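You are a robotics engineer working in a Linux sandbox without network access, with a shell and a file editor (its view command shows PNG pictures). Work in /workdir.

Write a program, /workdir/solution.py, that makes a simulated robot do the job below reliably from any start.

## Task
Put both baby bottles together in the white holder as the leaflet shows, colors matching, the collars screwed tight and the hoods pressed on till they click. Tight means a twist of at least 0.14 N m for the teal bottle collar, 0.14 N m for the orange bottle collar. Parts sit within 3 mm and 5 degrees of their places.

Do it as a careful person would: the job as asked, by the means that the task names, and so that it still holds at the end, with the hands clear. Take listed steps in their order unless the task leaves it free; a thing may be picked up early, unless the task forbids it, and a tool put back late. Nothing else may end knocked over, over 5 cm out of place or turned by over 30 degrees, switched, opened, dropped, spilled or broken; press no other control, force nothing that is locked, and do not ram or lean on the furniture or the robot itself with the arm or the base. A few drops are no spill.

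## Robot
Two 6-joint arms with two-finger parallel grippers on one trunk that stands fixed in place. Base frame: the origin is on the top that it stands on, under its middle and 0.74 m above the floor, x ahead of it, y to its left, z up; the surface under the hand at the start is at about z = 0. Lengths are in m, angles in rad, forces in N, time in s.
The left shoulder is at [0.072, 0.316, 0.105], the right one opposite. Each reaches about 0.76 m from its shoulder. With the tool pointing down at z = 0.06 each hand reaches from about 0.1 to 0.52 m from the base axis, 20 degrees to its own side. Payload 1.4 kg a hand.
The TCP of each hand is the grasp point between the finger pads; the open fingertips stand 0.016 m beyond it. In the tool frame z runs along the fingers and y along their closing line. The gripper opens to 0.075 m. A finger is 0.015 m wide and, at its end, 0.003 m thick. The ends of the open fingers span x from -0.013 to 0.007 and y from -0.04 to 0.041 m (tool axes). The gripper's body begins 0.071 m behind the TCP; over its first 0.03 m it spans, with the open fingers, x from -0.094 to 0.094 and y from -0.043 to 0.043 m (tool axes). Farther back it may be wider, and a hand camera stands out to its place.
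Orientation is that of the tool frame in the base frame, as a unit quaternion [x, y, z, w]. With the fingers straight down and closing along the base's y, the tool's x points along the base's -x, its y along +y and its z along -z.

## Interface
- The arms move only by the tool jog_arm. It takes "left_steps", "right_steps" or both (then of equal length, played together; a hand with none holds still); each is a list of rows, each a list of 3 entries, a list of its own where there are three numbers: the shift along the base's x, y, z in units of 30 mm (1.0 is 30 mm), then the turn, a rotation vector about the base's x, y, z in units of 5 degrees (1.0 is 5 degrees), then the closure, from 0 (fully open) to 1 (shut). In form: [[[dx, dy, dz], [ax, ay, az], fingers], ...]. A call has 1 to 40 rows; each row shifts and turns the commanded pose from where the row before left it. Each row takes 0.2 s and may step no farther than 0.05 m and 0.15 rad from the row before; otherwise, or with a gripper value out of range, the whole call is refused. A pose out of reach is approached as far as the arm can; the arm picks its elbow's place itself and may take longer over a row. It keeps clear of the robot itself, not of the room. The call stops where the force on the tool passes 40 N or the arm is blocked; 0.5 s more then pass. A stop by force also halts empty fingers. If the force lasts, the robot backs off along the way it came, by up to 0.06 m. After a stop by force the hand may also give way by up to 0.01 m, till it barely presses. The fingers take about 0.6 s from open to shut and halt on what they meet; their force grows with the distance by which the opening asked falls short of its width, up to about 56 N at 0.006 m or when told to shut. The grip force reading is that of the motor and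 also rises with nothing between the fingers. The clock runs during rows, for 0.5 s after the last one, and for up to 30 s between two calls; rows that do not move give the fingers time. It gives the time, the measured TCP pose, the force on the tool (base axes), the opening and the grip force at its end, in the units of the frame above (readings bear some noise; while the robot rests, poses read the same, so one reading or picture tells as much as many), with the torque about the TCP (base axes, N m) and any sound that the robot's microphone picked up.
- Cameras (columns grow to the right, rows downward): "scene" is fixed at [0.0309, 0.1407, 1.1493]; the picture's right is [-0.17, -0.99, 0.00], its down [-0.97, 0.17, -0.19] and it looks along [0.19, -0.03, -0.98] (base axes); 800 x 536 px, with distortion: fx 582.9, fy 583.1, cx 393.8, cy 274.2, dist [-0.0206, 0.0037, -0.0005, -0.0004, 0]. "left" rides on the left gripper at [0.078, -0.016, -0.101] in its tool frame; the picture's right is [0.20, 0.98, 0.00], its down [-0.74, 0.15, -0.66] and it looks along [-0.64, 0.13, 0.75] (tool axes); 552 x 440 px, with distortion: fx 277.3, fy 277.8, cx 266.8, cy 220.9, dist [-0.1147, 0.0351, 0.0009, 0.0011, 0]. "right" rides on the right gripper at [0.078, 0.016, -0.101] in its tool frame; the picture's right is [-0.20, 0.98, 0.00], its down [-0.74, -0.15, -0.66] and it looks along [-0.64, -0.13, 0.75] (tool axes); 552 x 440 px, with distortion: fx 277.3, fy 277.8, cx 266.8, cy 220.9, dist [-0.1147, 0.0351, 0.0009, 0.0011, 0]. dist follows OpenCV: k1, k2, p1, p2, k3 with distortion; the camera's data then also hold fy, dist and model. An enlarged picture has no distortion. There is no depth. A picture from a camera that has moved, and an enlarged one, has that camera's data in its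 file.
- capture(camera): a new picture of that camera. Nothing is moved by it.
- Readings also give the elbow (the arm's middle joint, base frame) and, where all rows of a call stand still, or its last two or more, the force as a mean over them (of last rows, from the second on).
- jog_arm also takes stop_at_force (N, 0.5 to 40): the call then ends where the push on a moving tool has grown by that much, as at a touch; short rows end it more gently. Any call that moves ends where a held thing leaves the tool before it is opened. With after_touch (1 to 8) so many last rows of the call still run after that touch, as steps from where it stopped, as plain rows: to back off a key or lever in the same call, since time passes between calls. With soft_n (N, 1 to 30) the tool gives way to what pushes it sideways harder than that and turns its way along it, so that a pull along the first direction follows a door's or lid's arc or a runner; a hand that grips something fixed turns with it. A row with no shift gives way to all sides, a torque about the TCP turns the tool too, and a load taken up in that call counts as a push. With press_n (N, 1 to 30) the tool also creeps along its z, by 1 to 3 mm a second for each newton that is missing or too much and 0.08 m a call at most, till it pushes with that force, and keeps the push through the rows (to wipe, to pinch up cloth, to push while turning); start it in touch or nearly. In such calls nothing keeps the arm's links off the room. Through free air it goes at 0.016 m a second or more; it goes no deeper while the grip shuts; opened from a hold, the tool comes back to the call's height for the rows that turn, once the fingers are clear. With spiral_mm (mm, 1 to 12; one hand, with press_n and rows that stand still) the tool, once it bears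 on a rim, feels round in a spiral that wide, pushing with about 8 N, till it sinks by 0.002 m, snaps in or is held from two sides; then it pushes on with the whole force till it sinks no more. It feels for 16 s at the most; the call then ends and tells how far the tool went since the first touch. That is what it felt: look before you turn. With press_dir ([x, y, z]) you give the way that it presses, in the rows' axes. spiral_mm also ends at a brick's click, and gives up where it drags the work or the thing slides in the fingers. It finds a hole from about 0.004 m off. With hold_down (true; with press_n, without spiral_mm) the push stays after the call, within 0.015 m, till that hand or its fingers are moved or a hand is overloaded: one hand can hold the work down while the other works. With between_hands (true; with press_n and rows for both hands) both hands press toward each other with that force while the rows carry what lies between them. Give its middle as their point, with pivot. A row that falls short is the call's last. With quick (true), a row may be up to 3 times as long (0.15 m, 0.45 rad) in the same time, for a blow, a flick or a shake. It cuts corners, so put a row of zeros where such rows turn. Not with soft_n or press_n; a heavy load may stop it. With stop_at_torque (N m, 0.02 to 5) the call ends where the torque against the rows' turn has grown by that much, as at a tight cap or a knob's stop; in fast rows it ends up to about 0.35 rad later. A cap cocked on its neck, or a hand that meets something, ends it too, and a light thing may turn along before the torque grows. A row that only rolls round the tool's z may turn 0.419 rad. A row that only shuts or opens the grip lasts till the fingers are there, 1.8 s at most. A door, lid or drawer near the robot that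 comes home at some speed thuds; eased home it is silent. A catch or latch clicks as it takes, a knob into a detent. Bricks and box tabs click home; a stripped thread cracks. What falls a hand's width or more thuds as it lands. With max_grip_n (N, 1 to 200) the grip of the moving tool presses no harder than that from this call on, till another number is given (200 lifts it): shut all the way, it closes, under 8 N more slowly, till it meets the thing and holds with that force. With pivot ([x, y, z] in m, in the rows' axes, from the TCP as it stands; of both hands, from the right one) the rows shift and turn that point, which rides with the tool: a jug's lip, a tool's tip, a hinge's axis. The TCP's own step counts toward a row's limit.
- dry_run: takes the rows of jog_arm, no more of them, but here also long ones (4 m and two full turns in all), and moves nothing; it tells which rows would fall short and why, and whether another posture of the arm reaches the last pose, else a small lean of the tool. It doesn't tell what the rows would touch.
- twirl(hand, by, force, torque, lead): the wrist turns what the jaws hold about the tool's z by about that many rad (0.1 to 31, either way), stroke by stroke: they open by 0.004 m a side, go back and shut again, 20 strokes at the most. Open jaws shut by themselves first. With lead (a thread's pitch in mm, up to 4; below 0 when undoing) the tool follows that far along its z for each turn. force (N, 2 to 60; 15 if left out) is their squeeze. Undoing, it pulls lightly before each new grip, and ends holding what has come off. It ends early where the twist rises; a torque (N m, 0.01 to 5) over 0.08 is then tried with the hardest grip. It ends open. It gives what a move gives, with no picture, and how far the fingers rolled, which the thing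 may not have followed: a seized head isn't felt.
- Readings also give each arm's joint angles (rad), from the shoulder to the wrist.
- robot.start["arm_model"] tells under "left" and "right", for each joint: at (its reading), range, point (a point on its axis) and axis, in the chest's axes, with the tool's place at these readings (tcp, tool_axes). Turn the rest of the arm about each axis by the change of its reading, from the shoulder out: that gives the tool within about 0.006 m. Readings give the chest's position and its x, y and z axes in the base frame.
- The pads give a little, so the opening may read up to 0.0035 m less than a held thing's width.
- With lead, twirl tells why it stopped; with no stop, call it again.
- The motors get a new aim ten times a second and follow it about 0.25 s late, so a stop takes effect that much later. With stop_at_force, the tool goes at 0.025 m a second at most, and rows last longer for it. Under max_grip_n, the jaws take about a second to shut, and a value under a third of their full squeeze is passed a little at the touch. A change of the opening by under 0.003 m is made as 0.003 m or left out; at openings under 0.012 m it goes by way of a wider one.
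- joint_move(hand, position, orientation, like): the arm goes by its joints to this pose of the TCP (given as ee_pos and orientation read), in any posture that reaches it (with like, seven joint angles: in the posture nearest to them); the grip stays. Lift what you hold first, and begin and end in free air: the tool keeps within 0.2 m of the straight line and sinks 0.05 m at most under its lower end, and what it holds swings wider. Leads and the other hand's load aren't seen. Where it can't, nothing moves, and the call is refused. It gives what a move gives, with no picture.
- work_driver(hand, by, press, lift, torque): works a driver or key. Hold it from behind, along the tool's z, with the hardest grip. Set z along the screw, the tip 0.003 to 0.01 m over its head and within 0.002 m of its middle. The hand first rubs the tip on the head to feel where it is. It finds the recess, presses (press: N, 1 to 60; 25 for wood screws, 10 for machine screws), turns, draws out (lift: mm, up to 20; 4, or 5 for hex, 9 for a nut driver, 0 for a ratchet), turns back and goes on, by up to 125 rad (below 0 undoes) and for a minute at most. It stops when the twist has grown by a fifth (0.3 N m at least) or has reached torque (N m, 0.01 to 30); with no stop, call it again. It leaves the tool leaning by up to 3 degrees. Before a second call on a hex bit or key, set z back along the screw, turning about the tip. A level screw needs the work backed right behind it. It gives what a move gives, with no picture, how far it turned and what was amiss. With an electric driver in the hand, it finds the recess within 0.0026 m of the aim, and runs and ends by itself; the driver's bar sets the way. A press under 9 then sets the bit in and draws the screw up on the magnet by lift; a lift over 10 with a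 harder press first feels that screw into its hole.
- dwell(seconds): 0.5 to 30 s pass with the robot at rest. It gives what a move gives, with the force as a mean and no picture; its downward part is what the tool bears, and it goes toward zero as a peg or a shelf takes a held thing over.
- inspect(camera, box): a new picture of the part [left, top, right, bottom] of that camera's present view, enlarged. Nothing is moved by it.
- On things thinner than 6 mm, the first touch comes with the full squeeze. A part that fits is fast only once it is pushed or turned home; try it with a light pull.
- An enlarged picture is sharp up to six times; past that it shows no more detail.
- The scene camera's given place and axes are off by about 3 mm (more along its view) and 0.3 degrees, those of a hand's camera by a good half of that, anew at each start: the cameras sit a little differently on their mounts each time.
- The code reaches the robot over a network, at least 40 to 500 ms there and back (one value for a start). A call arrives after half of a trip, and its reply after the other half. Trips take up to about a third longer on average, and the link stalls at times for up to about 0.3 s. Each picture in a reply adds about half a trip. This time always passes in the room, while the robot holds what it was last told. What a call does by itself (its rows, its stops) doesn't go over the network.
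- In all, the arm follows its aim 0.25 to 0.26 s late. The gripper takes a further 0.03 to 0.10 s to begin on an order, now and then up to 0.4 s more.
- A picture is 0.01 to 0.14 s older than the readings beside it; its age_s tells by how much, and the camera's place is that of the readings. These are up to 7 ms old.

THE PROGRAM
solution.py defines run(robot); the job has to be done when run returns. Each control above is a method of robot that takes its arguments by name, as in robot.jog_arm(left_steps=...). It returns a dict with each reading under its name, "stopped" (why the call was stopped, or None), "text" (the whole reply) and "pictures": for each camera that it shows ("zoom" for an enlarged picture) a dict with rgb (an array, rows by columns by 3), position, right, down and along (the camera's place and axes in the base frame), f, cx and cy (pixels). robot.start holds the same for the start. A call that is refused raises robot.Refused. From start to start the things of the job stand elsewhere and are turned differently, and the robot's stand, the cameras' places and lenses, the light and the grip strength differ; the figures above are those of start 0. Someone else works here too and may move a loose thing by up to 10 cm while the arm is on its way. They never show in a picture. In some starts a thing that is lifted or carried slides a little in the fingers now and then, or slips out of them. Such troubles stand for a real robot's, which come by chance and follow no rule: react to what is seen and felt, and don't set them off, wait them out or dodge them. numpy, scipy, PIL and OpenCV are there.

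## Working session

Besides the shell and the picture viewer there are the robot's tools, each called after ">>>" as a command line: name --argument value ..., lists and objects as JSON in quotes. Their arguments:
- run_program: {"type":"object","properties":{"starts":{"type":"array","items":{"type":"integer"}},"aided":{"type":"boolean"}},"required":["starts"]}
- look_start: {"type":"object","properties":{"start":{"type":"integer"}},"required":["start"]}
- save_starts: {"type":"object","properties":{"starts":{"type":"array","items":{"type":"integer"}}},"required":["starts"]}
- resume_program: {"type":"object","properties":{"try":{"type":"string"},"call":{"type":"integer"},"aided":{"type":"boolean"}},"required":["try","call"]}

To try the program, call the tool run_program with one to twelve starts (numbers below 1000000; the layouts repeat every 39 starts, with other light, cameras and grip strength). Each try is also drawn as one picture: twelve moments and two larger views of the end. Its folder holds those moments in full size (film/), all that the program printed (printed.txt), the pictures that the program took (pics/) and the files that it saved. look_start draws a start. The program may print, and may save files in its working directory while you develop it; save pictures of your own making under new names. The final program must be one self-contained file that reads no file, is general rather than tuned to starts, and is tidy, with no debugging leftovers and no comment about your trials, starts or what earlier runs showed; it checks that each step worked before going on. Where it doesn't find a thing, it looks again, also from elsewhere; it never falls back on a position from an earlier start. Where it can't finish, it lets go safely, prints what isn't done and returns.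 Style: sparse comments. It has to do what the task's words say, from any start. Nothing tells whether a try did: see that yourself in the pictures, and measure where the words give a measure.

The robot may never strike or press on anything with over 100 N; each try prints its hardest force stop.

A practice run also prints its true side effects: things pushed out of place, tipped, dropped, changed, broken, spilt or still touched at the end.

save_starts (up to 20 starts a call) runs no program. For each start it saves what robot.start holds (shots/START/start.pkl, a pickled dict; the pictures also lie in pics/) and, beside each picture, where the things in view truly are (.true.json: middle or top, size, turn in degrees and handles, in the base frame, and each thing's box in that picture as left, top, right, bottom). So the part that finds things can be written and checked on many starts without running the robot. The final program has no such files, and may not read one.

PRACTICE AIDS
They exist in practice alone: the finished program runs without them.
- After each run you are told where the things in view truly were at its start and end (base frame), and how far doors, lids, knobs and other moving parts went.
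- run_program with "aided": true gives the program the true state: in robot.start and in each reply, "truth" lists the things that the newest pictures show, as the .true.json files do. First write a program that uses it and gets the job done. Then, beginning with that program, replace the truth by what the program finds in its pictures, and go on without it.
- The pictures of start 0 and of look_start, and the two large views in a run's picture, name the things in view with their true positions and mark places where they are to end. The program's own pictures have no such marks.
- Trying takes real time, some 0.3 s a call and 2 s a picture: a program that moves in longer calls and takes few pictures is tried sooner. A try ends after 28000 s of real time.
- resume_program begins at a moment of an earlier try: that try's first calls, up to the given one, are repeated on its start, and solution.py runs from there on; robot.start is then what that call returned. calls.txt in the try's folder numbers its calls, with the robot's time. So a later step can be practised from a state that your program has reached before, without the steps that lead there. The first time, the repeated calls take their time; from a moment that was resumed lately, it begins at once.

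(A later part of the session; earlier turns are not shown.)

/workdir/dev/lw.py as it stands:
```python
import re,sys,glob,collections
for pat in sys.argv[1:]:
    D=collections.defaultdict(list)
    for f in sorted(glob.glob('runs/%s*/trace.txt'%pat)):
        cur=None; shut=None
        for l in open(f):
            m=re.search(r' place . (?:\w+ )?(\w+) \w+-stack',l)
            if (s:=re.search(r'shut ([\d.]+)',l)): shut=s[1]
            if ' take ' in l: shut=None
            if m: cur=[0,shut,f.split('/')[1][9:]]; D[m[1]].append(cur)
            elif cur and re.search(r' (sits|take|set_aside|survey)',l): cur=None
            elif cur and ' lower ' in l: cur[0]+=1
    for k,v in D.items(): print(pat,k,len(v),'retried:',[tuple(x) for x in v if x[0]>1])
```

>>> run_program --starts '[131,132,133,134,135,136,137,138,139]' --aided true

```text
start 131: the program ran to its end; ended at 1350 s after 693 calls; force stops 0; side effects: none; picture: runs/039_start131/film.png
truly, at the start (base frame, m): bottle holder middle [0.297, 0.067, 0.016], turned -92.0 degrees; tall baby bottle middle [0.173, 0.342, 0.07], turned 113.0 degrees; long vent tube middle [0.255, 0.239, 0.013], turned 65.0 degrees; wide teat middle [0.414, 0.127, 0.019], turned 34.0 degrees; short baby bottle middle [0.187, 0.04, 0.045], turned 35.0 degrees; short vent tube middle [0.354, 0.492, 0.017], turned 38.0 degrees; wide teat middle [0.571, 0.455, 0.019], turned -109.0 degrees; teal bottle collar middle [0.234, -0.093, 0.01], turned -88.0 degrees; teal bottle hood middle [0.12, -0.196, 0.024], turned 180.0 degrees; orange bottle collar middle [0.347, -0.121, 0.01], turned -62.0 degrees; orange bottle hood middle [0.461, -0.146, 0.024], turned -118.0 degrees; pink button rim middle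 [0.315, -0.44, 0.012], turned -90.0 degrees; orange button rim middle [0.385, -0.51, 0.012], turned -90.0 degrees; drying stand middle [0.41, 0.335, 0.023], turned -90.0 degrees; green button rim middle [0.385, -0.58, 0.012], turned -90.0 degrees; yellow button rim middle [0.245, -0.58, 0.012], turned -90.0 degrees
truly, at the end (base frame, m): bottle holder middle [0.297, 0.068, 0.016], turned -92.0 degrees; tall baby bottle middle [0.297, 0.121, 0.076], turned 156.0 degrees; long vent tube middle [0.298, 0.12, 0.087], turned -179.0 degrees; short baby bottle middle [0.294, 0.017, 0.051], turned -94.0 degrees; short vent tube middle [0.294, 0.017, 0.062], turned -45.0 degrees; teal bottle collar middle [0.297, 0.121, 0.145], turned 64.0 degrees; teal bottle hood middle [0.297, 0.121, 0.17], turned -115.0 degrees; orange bottle collar middle [0.294, 0.017, 0.095], turned -93.0 degrees; orange bottle hood middle [0.294, 0.017, 0.12], turned -166.0 degrees; blue button rim middle [0.245, -0.44, 0.012], turned -90.0 degrees; purple button rim middle [0.245, -0.51, 0.012], turned -90.0 degrees; pink button rim middle [0.315, -0.44, 0.012], turned -90.0 degrees; red button rim middle [0.315, -0.51, 0.012], turned -90.0 degrees; yellow button rim middle [0.245, -0.58, 0.012], turned -90.0 degrees; teal button rim middle [0.315, -0.58, 0.012], turned -90.0 degrees; orange button rim middle [0.385, -0.51, 0.012], turned -90.0 degrees

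start 132: the program ran to its end; ended at 1029 s after 620 calls; force stops 0; side effects: none; picture: runs/039_start132/film.png
truly, at the start (base frame, m): bottle holder middle [0.303, -0.139, 0.016], turned -4.0 degrees; tall baby bottle middle [0.216, 0.207, 0.07], turned 51.0 degrees; long vent tube middle [0.613, 0.223, 0.013], turned -155.0 degrees; wide teat middle [0.159, -0.005, 0.019], turned -171.0 degrees; short baby bottle middle [0.29, -0.019, 0.045], turned -38.0 degrees; short vent tube middle [0.341, 0.317, 0.013], turned 117.0 degrees; wide teat middle [0.271, 0.114, 0.019], turned 171.0 degrees; teal bottle collar middle [0.299, -0.387, 0.01], turned -17.0 degrees; teal bottle hood middle [0.436, -0.323, 0.024], turned -49.0 degrees; orange bottle collar middle [0.116, -0.152, 0.01], turned -176.0 degrees; orange bottle hood middle [0.4, -0.428, 0.024], turned 2.0 degrees; drying stand middle [0.41, 0.135, 0.023], turned -90.0 degrees; leaflet middle [0.603, -0.1, 0.133], turned -90.0 degrees; pink button rim middle [0.315, -0.64, 0.012], turned -90.0 degrees; blue button rim middle [0.245, -0.64, 0.012], turned -90.0 degrees; orange button rim middle [0.385, -0.71, 0.012], turned -90.0 degrees
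truly, at the end (base frame, m): bottle holder middle [0.303, -0.139, 0.016], turned -5.0 degrees; tall baby bottle middle [0.252, -0.136, 0.076], turned 73.0 degrees; long vent tube middle [0.253, -0.137, 0.087], turned 128.0 degrees; short baby bottle middle [0.356, -0.143, 0.051], turned -55.0 degrees; short vent tube middle [0.356, -0.142, 0.062], turned -1.0 degrees; teal bottle collar middle [0.252, -0.136, 0.145], turned 57.0 degrees; teal bottle hood middle [0.252, -0.136, 0.17], turned -84.0 degrees; orange bottle collar middle [0.356, -0.143, 0.095], turned -97.0 degrees; orange bottle hood middle [0.356, -0.143, 0.12], turned 41.0 degrees; blue button rim middle [0.245, -0.64, 0.012], turned -90.0 degrees; pink button rim middle [0.315, -0.64, 0.012], turned -90.0 degrees; purple button rim middle [0.245, -0.71, 0.012], turned -90.0 degrees; red button rim middle [0.315, -0.71, 0.012], turned -90.0 degrees; orange button rim middle [0.385, -0.71, 0.012], turned -90.0 degrees

start 133: the program ran to its end; ended at 987 s after 620 calls; force stops 0; side effects: none; picture: runs/039_start133/film.png
truly, at the start (base frame, m): bottle holder middle [0.149, -0.027, 0.016], turned 115.0 degrees; tall baby bottle middle [0.367, 0.56, 0.07], turned -160.0 degrees; long vent tube middle [0.367, 0.013, 0.013], turned 177.0 degrees; wide teat middle [0.29, 0.12, 0.019], turned -47.0 degrees; short baby bottle middle [0.299, 0.455, 0.045], turned -79.0 degrees; short vent tube middle [0.379, 0.487, 0.013], turned 95.0 degrees; wide teat middle [0.208, 0.446, 0.019], turned 138.0 degrees; teal bottle collar middle [0.197, -0.265, 0.01], turned -104.0 degrees; teal bottle hood middle [0.332, -0.109, 0.024], turned 80.0 degrees; orange bottle collar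 middle [0.258, 0.273, 0.01], turned 111.0 degrees; orange bottle hood middle [0.378, -0.295, 0.024], turned 160.0 degrees; pink button rim middle [0.315, -0.44, 0.012], turned -90.0 degrees; orange button rim middle [0.385, -0.51, 0.012], turned -90.0 degrees; red button rim middle [0.315, -0.51, 0.012], turned -90.0 degrees; purple button rim middle [0.245, -0.51, 0.012], turned -90.0 degrees; drying stand middle [0.41, 0.335, 0.023], turned -90.0 degrees
truly, at the end (base frame, m): bottle holder middle [0.15, -0.027, 0.016], turned 115.0 degrees; tall baby bottle middle [0.171, -0.076, 0.076], turned 19.0 degrees; long vent tube middle [0.171, -0.075, 0.087], turned -53.0 degrees; short baby bottle middle [0.129, 0.02, 0.051], turned 58.0 degrees; short vent tube middle [0.129, 0.02, 0.062], turned 65.0 degrees; teal bottle collar middle [0.171, -0.076, 0.145], turned -84.0 degrees; teal bottle hood middle [0.171, -0.076, 0.17], turned 112.0 degrees; orange bottle collar middle [0.129, 0.02, 0.095], turned -145.0 degrees; orange bottle hood middle [0.129, 0.02, 0.12], turned -112.0 degrees; blue button rim middle [0.245, -0.44, 0.012], turned -90.0 degrees; purple button rim middle [0.245, -0.51, 0.012], turned -90.0 degrees; pink button rim middle [0.315, -0.44, 0.012], turned -90.0 degrees; red button rim middle [0.315, -0.51, 0.012], turned -90.0 degrees; yellow button rim middle [0.245, -0.58, 0.012], turned -90.0 degrees; orange button rim middle [0.385, -0.51, 0.012], turned -90.0 degrees; green button rim middle [0.385, -0.58, 0.012], turned -90.0 degrees

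start 134: the program ran to its end; ended at 958 s after 630 calls; force stops 0; side effects: none; picture: runs/039_start134/film.png
truly, at the start (base frame, m): bottle holder middle [0.277, 0.123, 0.016], turned 96.0 degrees; tall baby bottle middle [0.125, 0.434, 0.07], turned 56.0 degrees; long vent tube middle [0.296, 0.381, 0.013], turned -54.0 degrees; wide teat middle [0.424, 0.214, 0.025], turned 30.0 degrees; short baby bottle middle [0.128, 0.184, 0.045], turned -93.0 degrees; wide teat middle [0.135, 0.019, 0.019], turned 29.0 degrees; teal bottle collar middle [0.328, -0.131, 0.01], turned -53.0 degrees; teal bottle hood middle [0.416, 0.066, 0.024], turned 111.0 degrees; orange bottle collar middle [0.392, -0.024, 0.01], turned -22.0 degrees; orange bottle hood middle [0.052, -0.1, 0.024], turned -139.0 degrees; drying stand middle [0.422, 0.321, 0.023], turned -86.0 degrees; pink button rim middle [0.315, -0.44, 0.012], turned -90.0 degrees; orange button rim middle [0.385, -0.51, 0.012], turned -90.0 degrees; red button rim middle [0.315, -0.51, 0.012], turned -90.0 degrees; leaflet middle [0.594, 0.11, 0.133], turned -90.0 degrees; purple button rim middle [0.245, -0.51, 0.012], turned -90.0 degrees
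truly, at the end (base frame, m): bottle holder middle [0.277, 0.123, 0.016], turned 96.0 degrees; tall baby bottle middle [0.284, 0.071, 0.076], turned -170.0 degrees; long vent tube middle [0.285, 0.071, 0.087], turned -26.0 degrees; short baby bottle middle [0.273, 0.174, 0.051], turned 82.0 degrees; teal bottle collar middle [0.284, 0.071, 0.145], turned 174.0 degrees; teal bottle hood middle [0.284, 0.071, 0.17], turned 142.0 degrees; orange bottle collar middle [0.273, 0.174, 0.095], turned 98.0 degrees; orange bottle hood middle [0.273, 0.174, 0.12], turned 166.0 degrees; blue button rim middle [0.245, -0.44, 0.012], turned -90.0 degrees; purple button rim middle [0.245, -0.51, 0.012], turned -90.0 degrees; pink button rim middle [0.315, -0.44, 0.012], turned -90.0 degrees; red button rim middle [0.315, -0.51, 0.012], turned -90.0 degrees; teal button rim middle [0.315, -0.58, 0.012], turned -90.0 degrees; orange button rim middle [0.385, -0.51, 0.012], turned -90.0 degrees; drying stand middle [0.422, 0.321, 0.023], turned -86.0 degrees; green button rim middle [0.385, -0.58, 0.012], turned -90.0 degrees

start 135: the program ran to its end; ended at 1082 s after 686 calls; force stops 0; side effects: none; picture: runs/039_start135/film.png
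truly, at the start (base frame, m): bottle holder middle [0.32, -0.094, 0.016], turned -78.0 degrees; tall baby bottle middle [0.589, 0.249, 0.07], turned -85.0 degrees; long vent tube middle [0.242, 0.289, 0.013], turned 146.0 degrees; wide teat middle [0.133, 0.044, 0.019], turned 177.0 degrees; short baby bottle middle [0.171, -0.045, 0.045], turned -124.0 degrees; short vent tube middle [0.514, 0.31, 0.013], turned -4.0 degrees; wide teat middle [0.35, 0.449, 0.019], turned 157.0 degrees; teal bottle collar middle [0.138, -0.16, 0.01], turned 58.0 degrees; teal bottle hood middle [0.26, -0.43, 0.024], turned 159.0 degrees; orange bottle collar middle [0.153, -0.355, 0.01], turned -105.0 degrees; orange bottle hood middle [0.316, -0.3, 0.024], turned 126.0 degrees; drying stand middle [0.41, 0.235, 0.023], turned -90.0 degrees; pink button rim middle [0.315, -0.54, 0.012], turned -90.0 degrees; blue button rim middle [0.245, -0.54, 0.012], turned -90.0 degrees; leaflet middle [0.605, -0.059, 0.133], turned -89.0 degrees; orange button rim middle [0.385, -0.61, 0.012], turned -90.0 degrees
truly, at the end (base frame, m): bottle holder middle [0.32, -0.094, 0.016], turned -78.0 degrees; tall baby bottle middle [0.307, -0.042, 0.076], turned -42.0 degrees; long vent tube middle [0.307, -0.042, 0.087], turned 121.0 degrees; short baby bottle middle [0.33, -0.143, 0.051], turned 156.0 degrees; teal bottle collar middle [0.307, -0.042, 0.145], turned -84.0 degrees; teal bottle hood middle [0.307, -0.042, 0.17], turned -61.0 degrees; orange bottle collar middle [0.33, -0.143, 0.095], turned 176.0 degrees; orange bottle hood middle [0.33, -0.143, 0.12], turned -134.0 degrees; blue button rim middle [0.245, -0.54, 0.012], turned -90.0 degrees; pink button rim middle [0.315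, -0.54, 0.012], turned -90.0 degrees; purple button rim middle [0.245, -0.61, 0.012], turned -90.0 degrees; red button rim middle [0.315, -0.61, 0.012], turned -90.0 degrees; orange button rim middle [0.385, -0.61, 0.012], turned -90.0 degrees; yellow button rim middle [0.245, -0.68, 0.012], turned -90.0 degrees; teal button rim middle [0.315, -0.68, 0.012], turned -90.0 degrees; drying stand middle [0.41, 0.235, 0.023], turned -90.0 degrees

start 136: the program ran to its end; ended at 1121 s after 651 calls; force stops 0; side effects: none; picture: runs/039_start136/film.png
truly, at the start (base frame, m): bottle holder middle [0.386, 0.147, 0.016], turned -92.0 degrees; tall baby bottle middle [0.26, 0.728, 0.07], turned 84.0 degrees; long vent tube middle [0.141, 0.453, 0.013], turned 120.0 degrees; wide teat middle [0.441, 0.539, 0.023], turned -148.0 degrees; short baby bottle middle [0.293, 0.512, 0.045], turned 173.0 degrees; short vent tube middle [0.579, 0.568, 0.013], turned -74.0 degrees; wide teat middle [0.274, 0.591, 0.019], turned 72.0 degrees; teal bottle collar middle [0.087, 0.101, 0.01], turned -50.0 degrees; teal bottle hood middle [0.278, 0.303, 0.024], turned -84.0 degrees; orange bottle collar middle [0.421, 0.349, 0.01], turned 105.0 degrees; orange bottle hood middle [0.236, -0.1, 0.024], turned 30.0 degrees; orange button rim middle [0.385, -0.31, 0.012], turned -90.0 degrees; green button rim middle [0.385, -0.38, 0.012], turned -90.0 degrees; red button rim middle [0.315, -0.31, 0.012], turned -90.0 degrees; pink button rim middle [0.315, -0.24, 0.012], turned -90.0 degrees; teal button rim middle [0.315, -0.38, 0.012], turned -90.0 degrees
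truly, at the end (base frame, m): bottle holder middle [0.386, 0.147, 0.016], turned -92.0 degrees; tall baby bottle middle [0.387, 0.2, 0.076], turned 103.0 degrees; long vent tube middle [0.388, 0.201, 0.087], turned -175.0 degrees; short baby bottle middle [0.385, 0.094, 0.051], turned -116.0 degrees; short vent tube middle [0.386, 0.094, 0.062], turned -128.0 degrees; teal bottle collar middle [0.387, 0.201, 0.145], turned 163.0 degrees; teal bottle hood middle [0.387, 0.201, 0.17], turned -163.0 degrees; orange bottle collar middle [0.385, 0.094, 0.095], turned -162.0 degrees; orange bottle hood middle [0.385, 0.094, 0.12], turned -30.0 degrees; teal button rim middle [0.315, -0.38, 0.012], turned -90.0 degrees; purple button rim middle [0.245, -0.31, 0.012], turned -90.0 degrees; red button rim middle [0.315, -0.31, 0.012], turned -90.0 degrees; green button rim middle [0.385, -0.38, 0.012], turned -90.0 degrees; drying stand middle [0.397, 0.549, 0.023], turned -91.0 degrees; orange button rim middle [0.385, -0.31, 0.012], turned -90.0 degrees; blue button rim middle [0.245, -0.24, 0.012], turned -90.0 degrees

start 137: the program ran to its end; ended at 1035 s after 664 calls; force stops 0; side effects: none; picture: runs/039_start137/film.png
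truly, at the start (base frame, m): bottle holder middle [0.294, -0.216, 0.016], turned -90.0 degrees; tall baby bottle middle [0.422, -0.171, 0.07], turned 15.0 degrees; long vent tube middle [0.328, 0.131, 0.013], turned -162.0 degrees; wide teat middle [0.388, -0.091, 0.025], turned -161.0 degrees; short baby bottle middle [0.272, -0.004, 0.045], turned -36.0 degrees; short vent tube middle [0.432, 0.234, 0.013], turned 90.0 degrees; wide teat middle [0.43, -0.289, 0.019], turned -3.0 degrees; teal bottle collar middle [0.347, -0.525, 0.01], turned 175.0 degrees; teal bottle hood middle [0.143, -0.153, 0.024], turned -80.0 degrees; orange bottle collar middle [0.126, -0.484, 0.01], turned 40.0 degrees; orange bottle hood middle [0.305, -0.388, 0.024], turned 59.0 degrees; leaflet middle [0.591, -0.215, 0.133], turned -89.0 degrees; drying stand middle [0.422, 0.033, 0.023], turned -94.0 degrees
truly, at the end (base frame, m): bottle holder middle [0.293, -0.216, 0.016], turned -90.0 degrees; tall baby bottle middle [0.293, -0.166, 0.076], turned -44.0 degrees; long vent tube middle [0.292, -0.166, 0.087], turned -26.0 degrees; short baby bottle middle [0.293, -0.27, 0.051], turned 94.0 degrees; teal bottle collar middle [0.293, -0.166, 0.145], turned -95.0 degrees; teal bottle hood middle [0.293, -0.166, 0.17], turned -71.0 degrees; orange bottle collar middle [0.293, -0.27, 0.095], turned -156.0 degrees; orange bottle hood middle [0.293, -0.27, 0.12], turned -1.0 degrees; blue button rim middle [0.245, -0.74, 0.012], turned -90.0 degrees; pink button rim middle [0.315, -0.74, 0.012], turned -90.0 degrees

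start 138: the program ran to its end; ended at 1226 s after 662 calls; force stops 0; side effects: none; picture: runs/039_start138/film.png
truly, at the start (base frame, m): bottle holder middle [0.28, -0.264, 0.016], turned -149.0 degrees; tall baby bottle middle [0.103, 0.092, 0.07], turned -5.0 degrees; long vent tube middle [0.422, 0.027, 0.015], turned 81.0 degrees; wide teat middle [0.384, 0.257, 0.019], turned 11.0 degrees; short baby bottle middle [0.173, -0.079, 0.045], turned -136.0 degrees; short vent tube middle [0.153, 0.205, 0.013], turned 89.0 degrees; wide teat middle [0.304, -0.007, 0.019], turned 27.0 degrees; teal bottle collar middle [0.382, -0.462, 0.01], turned 58.0 degrees; teal bottle hood middle [0.383, -0.595, 0.024], turned -148.0 degrees; orange bottle collar middle [0.203, -0.419, 0.01], turned -99.0 degrees; orange bottle hood middle [0.138, -0.538, 0.024], turned -5.0 degrees; blue button rim middle [0.245, -0.74, 0.012], turned -90.0 degrees; pink button rim middle [0.315, -0.74, 0.012], turned -90.0 degrees; drying stand middle [0.41, 0.035, 0.023], turned -90.0 degrees; purple button rim middle [0.245, -0.81, 0.012], turned -90.0 degrees; red button rim middle [0.315, -0.81, 0.012], turned -90.0 degrees
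truly, at the end (base frame, m): bottle holder middle [0.28, -0.264, 0.016], turned -149.0 degrees; tall baby bottle middle [0.323, -0.238, 0.076], turned -121.0 degrees; long vent tube middle [0.324, -0.238, 0.087], turned 17.0 degrees; short baby bottle middle [0.234, -0.291, 0.051], turned -90.0 degrees; short vent tube middle [0.234, -0.291, 0.062], turned 148.0 degrees; teal bottle collar middle [0.323, -0.238, 0.145], turned 122.0 degrees; teal bottle hood middle [0.323, -0.238, 0.17], turned -37.0 degrees; orange bottle collar middle [0.234, -0.291, 0.095], turned -22.0 degrees; orange bottle hood middle [0.234, -0.291, 0.12], turned 95.0 degrees; blue button rim middle [0.245, -0.74, 0.012], turned -90.0 degrees; pink button rim middle [0.315, -0.74, 0.012], turned -90.0 degrees

start 139: the program ran to its end; ended at 1279 s after 654 calls; force stops 0; side effects: none; picture: runs/039_start139/film.png
truly, at the start (base frame, m): bottle holder middle [0.294, 0.228, 0.016], turned -85.0 degrees; tall baby bottle middle [0.275, 0.563, 0.07], turned -145.0 degrees; long vent tube middle [0.184, 0.299, 0.013], turned 175.0 degrees; wide teat middle [0.299, 0.392, 0.019], turned 143.0 degrees; short baby bottle middle [0.176, 0.545, 0.045], turned 117.0 degrees; short vent tube middle [0.379, 0.525, 0.017], turned 20.0 degrees; wide teat middle [0.413, 0.193, 0.019], turned -131.0 degrees; teal bottle collar middle [0.141, -0.072, 0.01], turned -163.0 degrees; teal bottle hood middle [0.488, -0.051, 0.024], turned 100.0 degrees; orange bottle collar middle [0.242, 0.033, 0.01], turned 81.0 degrees; orange bottle hood middle [0.15, 0.042, 0.024], turned -6.0 degrees; pink button rim middle [0.315, -0.34, 0.012], turned -90.0 degrees; orange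 button rim middle [0.385, -0.41, 0.012], turned -90.0 degrees; red button rim middle [0.315, -0.41, 0.012], turned -90.0 degrees; leaflet middle [0.581, 0.244, 0.133], turned -87.0 degrees; drying stand middle [0.41, 0.435, 0.023], turned -90.0 degrees
truly, at the end (base frame, m): bottle holder middle [0.294, 0.228, 0.016], turned -85.0 degrees; tall baby bottle middle [0.29, 0.281, 0.076], turned 118.0 degrees; long vent tube middle [0.291, 0.281, 0.087], turned -10.0 degrees; short baby bottle middle [0.297, 0.175, 0.051], turned 44.0 degrees; short vent tube middle [0.297, 0.176, 0.062], turned 77.0 degrees; teal bottle collar middle [0.29, 0.281, 0.145], turned -89.0 degrees; teal bottle hood middle [0.29, 0.281, 0.17], turned 119.0 degrees; orange bottle collar middle [0.297, 0.175, 0.095], turned 9.0 degrees; orange bottle hood middle [0.297, 0.175, 0.12], turned -47.0 degrees; yellow button rim middle [0.245, -0.48, 0.012], turned -90.0 degrees; purple button rim middle [0.245, -0.41, 0.012], turned -90.0 degrees; teal button rim middle [0.315, -0.48, 0.012], turned -90.0 degrees; red button rim middle [0.315, -0.41, 0.012], turned -90.0 degrees; blue button rim middle [0.245, -0.34, 0.012], turned -90.0 degrees; pink button rim middle [0.315, -0.34, 0.012], turned -90.0 degrees; green button rim middle [0.385, -0.48, 0.012], turned -90.0 degrees
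```

```bash
cd /workdir && ./sm 039 300; python dev/lw.py 039; for r in runs/039*; do grep -E "stroke|sunk" $r/trace.txt | awk '{printf "%s ", $3=="sunk" ? "S"$4"|" : $5} END {print ""}'; done; for r in runs/039*; do echo $r $(grep -c peer $r/trace.txt); done
```

```text
== 131:  528 1050 the fingers do not get round the teal hood; 548 1088 the teal hood slipped out; 634 1250 the teal hood does not sit right; 693 1350 Both bottles are together.; 693 1350 end 318 MB;
== 132:  265 417 the teat is not where it was; 620 1029 Both bottles are together.; 620 1029 end 309 MB;
== 133:  620 987 Both bottles are together.; 620 987 end 323 MB;
== 134:  630 958 Both bottles are together.; 630 958 end 316 MB;
== 135:  255 398 the teat is not where it was; 382 544 the teal collar does not go down; 686 1082 Both bottles are together.; 686 1082 end 308 MB;
== 136:  327 518 the orange collar is not where it was; 651 1121 Both bottles are together.; 651 1121 end 316 MB;
== 137:  343 500 the orange collar slipped out; 664 1035 Both bottles are together.; 664 1035 end 310 MB;
== 138:  662 1226 Both bottles are together.; 662 1226 end 316 MB;
== 139:  654 1279 Both bottles are together.; 654 1279 end 310 MB;
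039 bottle 18 retried: [(2, '53.8', '132')]
039 vent 18 retried: []
039 teat 18 retried: [(2, '26.3', '136'), (2, '25.7', '136'), (3, '24.9', '138')]
039 collar 20 retried: [(4, '55.1', '134'), (5, '54.6', '135')]
039 hood 19 retried: []
0.05 0.03 0.12 0.08 0.02 0.11 0.24 0.34 S6.4| 0.06 0.09 0.08 0.09 0.26 0.39 S6.0| 
0.08 0.08 0.13 0.01 0.06 0.06 0.06 0.11 0.21 0.26 0.24 0.39 S6.2| 0.00 0.10 0.09 0.09 0.22 0.36 S5.7| 
0.01 0.07 0.00 0.03 0.09 0.04 0.07 0.07 0.14 0.27 S7.6| 0.01 0.04 0.07 0.04 0.24 0.23 0.36 S6.9| 
0.07 0.04 0.05 0.04 0.22 0.29 S5.8| -0.03 0.04 0.12 0.03 0.28 S6.4| 
0.07 0.05 0.01 0.06 0.19 0.30 S6.0| 0.06 0.00 0.01 0.00 0.14 0.17 0.23 S6.0| 
0.08 0.08 0.08 0.04 0.04 0.06 0.25 0.23 0.30 S6.1| 0.04 0.03 0.02 0.04 0.18 0.18 0.22 0.21 0.27 S5.8| 
0.11 0.06 0.00 0.08 0.05 0.11 0.06 0.16 0.19 0.44 S6.5| 0.06 0.09 0.06 0.11 0.23 0.26 0.40 S6.4| 
0.05 0.04 0.03 0.01 -0.05 0.03 0.06 0.03 0.09 0.18 0.17 0.25 S5.8| 0.02 0.05 0.06 0.07 0.22 0.20 0.28 S5.6| 
0.04 0.04 0.04 0.07 0.03 0.06 0.27 S5.9| 0.07 0.07 0.05 0.06 0.19 0.14 0.30 S5.7| 
runs/039_start131 1
runs/039_start132 1
runs/039_start133 1
runs/039_start134 2
runs/039_start135 0
runs/039_start136 0
runs/039_start137 1
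runs/039_start138 0
runs/039_start139 24
```

```bash
cd /workdir && ./pp 039_start131 515 660 140; ./pp 039_start135 340 425 140; grep -n "place . .* collar" runs/039_start134/trace.txt
```

```text
 515 1024  !! None snap
 518 1029  -> 1.15 L 0.70 None w0.056
 518 1029 take L teal hood 0.70
 523 1044  see teal hood v109 l Y  q0.84/1.00 q0.84/1.00 (120,-195,23) t0 err(-0,1,-1) T0
 528 1050  lower N (-0.2,0.0,47.6) [ 0.  0. -1.]
 528 1050 >>> Trouble: the fingers do not get round the teal hood
 533 1061  holder v111 s Y  q1.00/0.70 s0 (295,69) err(-2,1)
 534 1061  -> 0.62 R -0.17 (361,-83,0) w0.056
 534 1061 take R teal hood -0.17
 539 1074  see teal hood v113 r Y  q0.94/1.00 (119,-196,24) t0 err(-1,-0,-0) T0
 545 1081  lower Y (-0.1,0.1,0.3) [-0.  0.  1.]
 547 1085  shut 51.7
 548 1088  !! stopped in row 7 (right hand): the held thing left the tool; the commanded pose is now the measured one None
 548 1088 >>> Trouble: the teal hood slipped out
 553 1096  holder v115 s Y  q1.00/0.70 s0 (295,69) err(-2,1)
 553 1096  overview
 567 1119   read chart5 2s h1.00 l0.92 s0.89 others 12 missing: [] guess: []
 567 1119    + teal hood (130,-196,24) t0 err(-1,2,-0) T0
 569 1130  -> 0.70 L -0.52 (216,-77,0) w0.056
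 569 1130 take L teal hood -0.52
 573 1142  see teal hood v124 l Y  q1.00/1.00 (131,-197,23) t0 err(-0,1,-1) T0
 579 1150  lower Y (-0.0,-1.2,-0.7) [ 1.  0. -0.]
 584 1158  shut 52.8
 587 1161  see teal hood v126 l Y  q0.91/0.88 (130,-199,86) t1 err(-2,1,-1) T0 in(0.6,0.4,10.2) 31
 587 1161 set_down L teal hood (216,-77,0)
 591 1175  see teal hood v127 l Y  q0.91/0.88 (215,-77,54) t1 err(-2,0,-1) T1 in(0.6,0.4,10.5) 31
 595 1180  lower Y (0.2,0.9,0.2) [ 0. -0.  1.]
 597 1184  -> 1.32 R 0.70 None w0.056
 597 1184 take R teal hood 0.70
 602 1200  see teal hood v128 r Y  q0.96/1.00 (217,-74,24) t1 err(-3,1,-0) T0
 607 1207  lower Y (-0.1,0.6,0.2) [ 0. -1.  3.]
 610 1213  shut 51.3
 613 1217  see teal hood v130 r Y  q0.86/0.93 q0.86/0.93 (219,-75,86) t1 err(-1,0,-1) T0 in(1.2,-0.3,8.2) -40
 613 1217 place R teal hood teal-stack
 617 1225  see teal hood v131 r Y  q0.94/0.91 (295,124,227) t1 err(1,2,-5) T1 in(2.1,-0.3,8.3) -41
 617 1225  see teal-stack v131 r Y  q0.78/0.55 q0.79/0.56 (296,120,72) t0 err(-1,-1,-4) T0
 621 1231  see teal hood v132 r Y  q0.93/0.92 (297,119,187) t0 err(-1,1,-6) T1 in(2.4,-0.3,8.1) -41
 621 1231  see teal-stack v132 r Y  q0.88/0.65 q0.88/0.65 (295,121,72) t0 err(-2,-0,-4) T0
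 625 1236  lower Y (-0.7,0.2,0.0) [1. 3. 2.]
 627 1238  see teal hood v133 r Y  q0.72/0.95 q0.75/0.93 (294,121,167) t1 err(-3,2,-6) T2 in(3.0,-0.1,7.9) -41
 629 1242 sits R teal hood teal-stack
 631 1244  see teal-stack v134 r None  q0.75/0.09 q0.75/0.09 (295,121,76) t0 err(-2,0,0) T0
 631 1244  see teal hood v134 r Y  q0.70/0.90 q0.71/0.68 (297,122,167) t1 err(-1,1,-4) T0
 634 1250  see teal-stack v135 r Y  q0.83/0.42 q0.82/0.43 (294,120,76) t0 err(-3,-1,-0) T0
 634 1250  see teal hood v135 r Y  q0.39/0.96 q0.51/0.93 (294,122,158) t6 err(-4,1,-13) T0
 634 1250  -> N
 634 1250 >>> Trouble: the teal hood does not sit right
 640 1261  holder v136 s Y  q0.99/0.70 s0 (295,69) err(-2,1)
 641 1261  -> 0.82 R 1.22 None w0.056
 641 1261 take R teal hood 1.22
 645 1270  see teal hood v138 r Y  q0.73/0.82 q0.77/0.89 (294,123,169) t3 err(-4,2,-2) T0
 650 1277  lower Y (0.2,0.2,-0.6) [0. 0. 2.]
 652 1281  shut 55.9
 655 1285  see teal hood v140 r Y  q0.77/0.92 q0.78/0.95 (294,122,232) t2 err(-2,2,-3) T0 in(-0.4,-0.2,7.1) -71
 655 1285 place R teal hood teal-stack
 658 1292  see teal hood v141 r Y  q0.90/0.92 q0.90/0.92 (294,122,227) t0 err(0,1,-3) T2 in(-0.2,-0.3,7.0) -71
 658 1292  see teal-stack v141 r Y  q0.66/0.43 q0.67/0.43 (297,120,73) t0 err(-0,-1,-3) T0

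 341  506  see teal collar v93 l Y  q0.92/0.73 (305,-45,154) t2 err(-4,-1,-2) T2 in(-1.6,0.7,8.1) -40
 344  509  see teal collar v94 l Y  q0.90/0.85 q0.90/0.85 (300,-37,167) t1 err(-5,-2,-2) T1 in(-1.7,0.8,8.4) -40
 344  509  see teal-stack v94 l Y  q0.67/0.65 q0.69/0.66 (301,-42,75) t0 err(-6,-0,-1) T0
 344  509  see teat v94 l Y  q0.87/0.52 q0.81/0.55 (301,-41,166) t0 err(-5,0,-2) T0
 349  513  lower Y (1.0,-2.2,4.8) [-0. -1.  4.]
 351  514  see teal collar v95 l Y  q0.35/0.76 q0.95/0.93 (304,-46,154) t15 err(-4,-0,-2) T15 in(-2.7,1.0,9.2) -56
 354  518  see teal collar v96 l Y  q0.80/0.84 q0.79/0.84 (299,-38,166) t5 err(-3,-1,-1) T6 in(-2.4,1.0,9.2) -50
 354  518  see teal-stack v96 l Y  q0.71/0.70 q0.73/0.69 (303,-42,75) t0 err(-4,-0,-1) T0
 354  518  see teat v96 l Y  q0.72/0.81 q0.74/0.79 (303,-41,167) t0 err(-3,-1,-1) T0
 359  523  lower Y (1.9,-3.5,3.5) [-3.  3. -0.]
 361  524  see teal collar v97 l Y  q0.76/0.70 q0.76/0.71 (305,-44,154) t1 err(-4,-1,-2) T3 in(-2.5,1.3,9.5) -50
 364  527  see teal collar v98 l Y  q0.75/0.83 q0.76/0.83 (302,-40,168) t1 err(-4,-3,-1) T1 in(-3.0,1.0,9.6) -48
 364  527  see teal-stack v98 l Y  q0.70/0.71 q0.71/0.71 (302,-43,75) t0 err(-5,-1,-1) T0
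 364  527  see teat v98 l Y  q0.87/0.78 q0.85/0.76 (302,-41,166) t0 err(-5,-1,-2) T0
 369  532  lower Y (1.6,-3.2,4.7) [ 1. -2.  4.]
 371  533  see teal collar v99 l Y  q0.71/0.74 q0.71/0.75 (306,-45,155) t1 err(-4,-2,-1) T2 in(-2.9,0.9,9.2) -48
 374  536  see teal collar v100 l Y  q0.73/0.83 q0.74/0.84 (301,-40,167) t1 err(-5,-2,-1) T1 in(-2.9,0.9,9.5) -49
 374  536  see teal-stack v100 l Y  q0.68/0.70 q0.69/0.70 (302,-43,75) t0 err(-5,-1,-1) T0
 374  536  see teat v100 l Y  q0.86/0.72 q0.84/0.68 (303,-41,167) t0 err(-5,-0,-1) T0
 379  540  lower Y (1.5,-1.4,4.0) [-2.  2. -1.]
 381  541  see teal collar v101 l Y  q0.72/0.72 q0.72/0.73 (301,-44,154) t1 err(-5,-2,-2) T2 in(-2.9,0.9,9.0) -48
 382  544 >>> Trouble: the teal collar does not go down
 382  544 set_aside L teal collar
 387  552  lower Y (0.2,1.0,0.6) [-0. -4. -2.]
 394  566  holder v102 s Y  q1.00/0.53 s0 (314,-95) err(-6,-1)
 395  566  -> 0.53 R -0.17 (224,-153,0) w0.012
 395  566  -> 1.31 R 0.52 None w0.056
 395  566 take R teal collar 0.52
 400  578  see teal collar v104 r Y  q0.94/1.00 (200,-64,10) t0 err(-6,-2,0) T0
 406  583  lower Y (0.3,0.0,-1.0) [1. 1. 1.]
 409  587  shut 53.6
 412  590  see teal collar v106 r Y  q0.97/0.91 (200,-64,48) t0 err(-6,-2,-0) T0 in(0.2,0.1,8.2) -30
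 412  590 place R teal collar teal-stack
 415  595  see teal collar v107 r Y  q0.94/0.91 (300,-42,211) t0 err(-5,-1,-1) T0 in(0.1,0.1,8.3) -30
 415  595  see teal-stack v107 r Y  q0.70/0.71 q0.70/0.71 (302,-43,76) t0 err(-6,-1,0) T0
 415  595  see teat v107 r Y  q0.69/0.86 q0.69/0.87 (300,-43,168) t0 err(-6,-2,0) T0
 419  599  see teal collar v108 r Y  q0.95/0.91 (302,-44,173) t0 err(-6,-2,-1) T0 in(0.1,0.1,8.4) -30
 419  599  see teal-stack v108 r Y  q0.73/0.70 q0.75/0.69 (302,-43,76) t0 err(-6,-1,-0) T0
 419  599  see teat v108 r Y  q0.91/0.54 (300,-42,167) t0 err(-6,-1,-1) T0
 423  603  lower Y (0.8,-0.7,0.2) [-2. -1. -2.]
 425  604  see teal collar v109 r Y  q0.93/0.72 (302,-44,151) t0 err(-5,-2,-1) T0 in(0.1,0.1,8.4) -30

183: 356  510 place L orange collar orange-stack
229: 467  698 place L teal collar teal-stack
```

```bash
cd /workdir && wc -l src/*.py solution.py && cat mk && ls dev | head -80
```

```text
   235 src/arm.py
    87 src/cal.py
   187 src/find.py
   354 src/job.py
    99 src/kin.py
   182 src/parts.py
   150 src/plan.py
   301 src/rig.py
   295 src/scout.py
   287 src/vis.py
  2312 solution.py
  4489 total
#!/bin/sh
cd /workdir; cat src/kin.py src/vis.py src/arm.py src/cal.py src/parts.py src/find.py src/rig.py src/scout.py src/plan.py src/job.py "$@" > solution.py; python -m py_compile solution.py
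_e6.py
_state.py
aid.py
arc.py
ca.py
ca2.py
ca3.py
ca4.py
cal1.pkl
cal1.py
cal2.py
cal3.py
cal4.py
cl.py
cm.py
col.py
ds.py
e1.py
e10.py
e11.py
e12.py
e13.py
e14.py
e2.py
e3.py
e4.py
e5.py
e6.py
e7.py
e8.py
e9.py
e_stall.py
e_teat.py
g1.py
g2.py
lc.py
ld.py
lib.py
log.py
lw.py
mont.py
mont2.py
prof.pkl
prof.py
qs.py
res.sh
resume.py
rp.py
shapefit.py
show.py
sim.py
solution_032.py
stats.py
sub.py
t1.py
t2.py
t3.py
t4.py
t5.py
t6.py
tb.py
tc.py
tc2.py
td.py
td2.py
td3.py
td4.py
td5.py
td6.py
td7.py
td8.py
th.py
tk.py
tp.py
tp2.py
tq.py
tq2.py
ts.py
tt.py
tv.py
```

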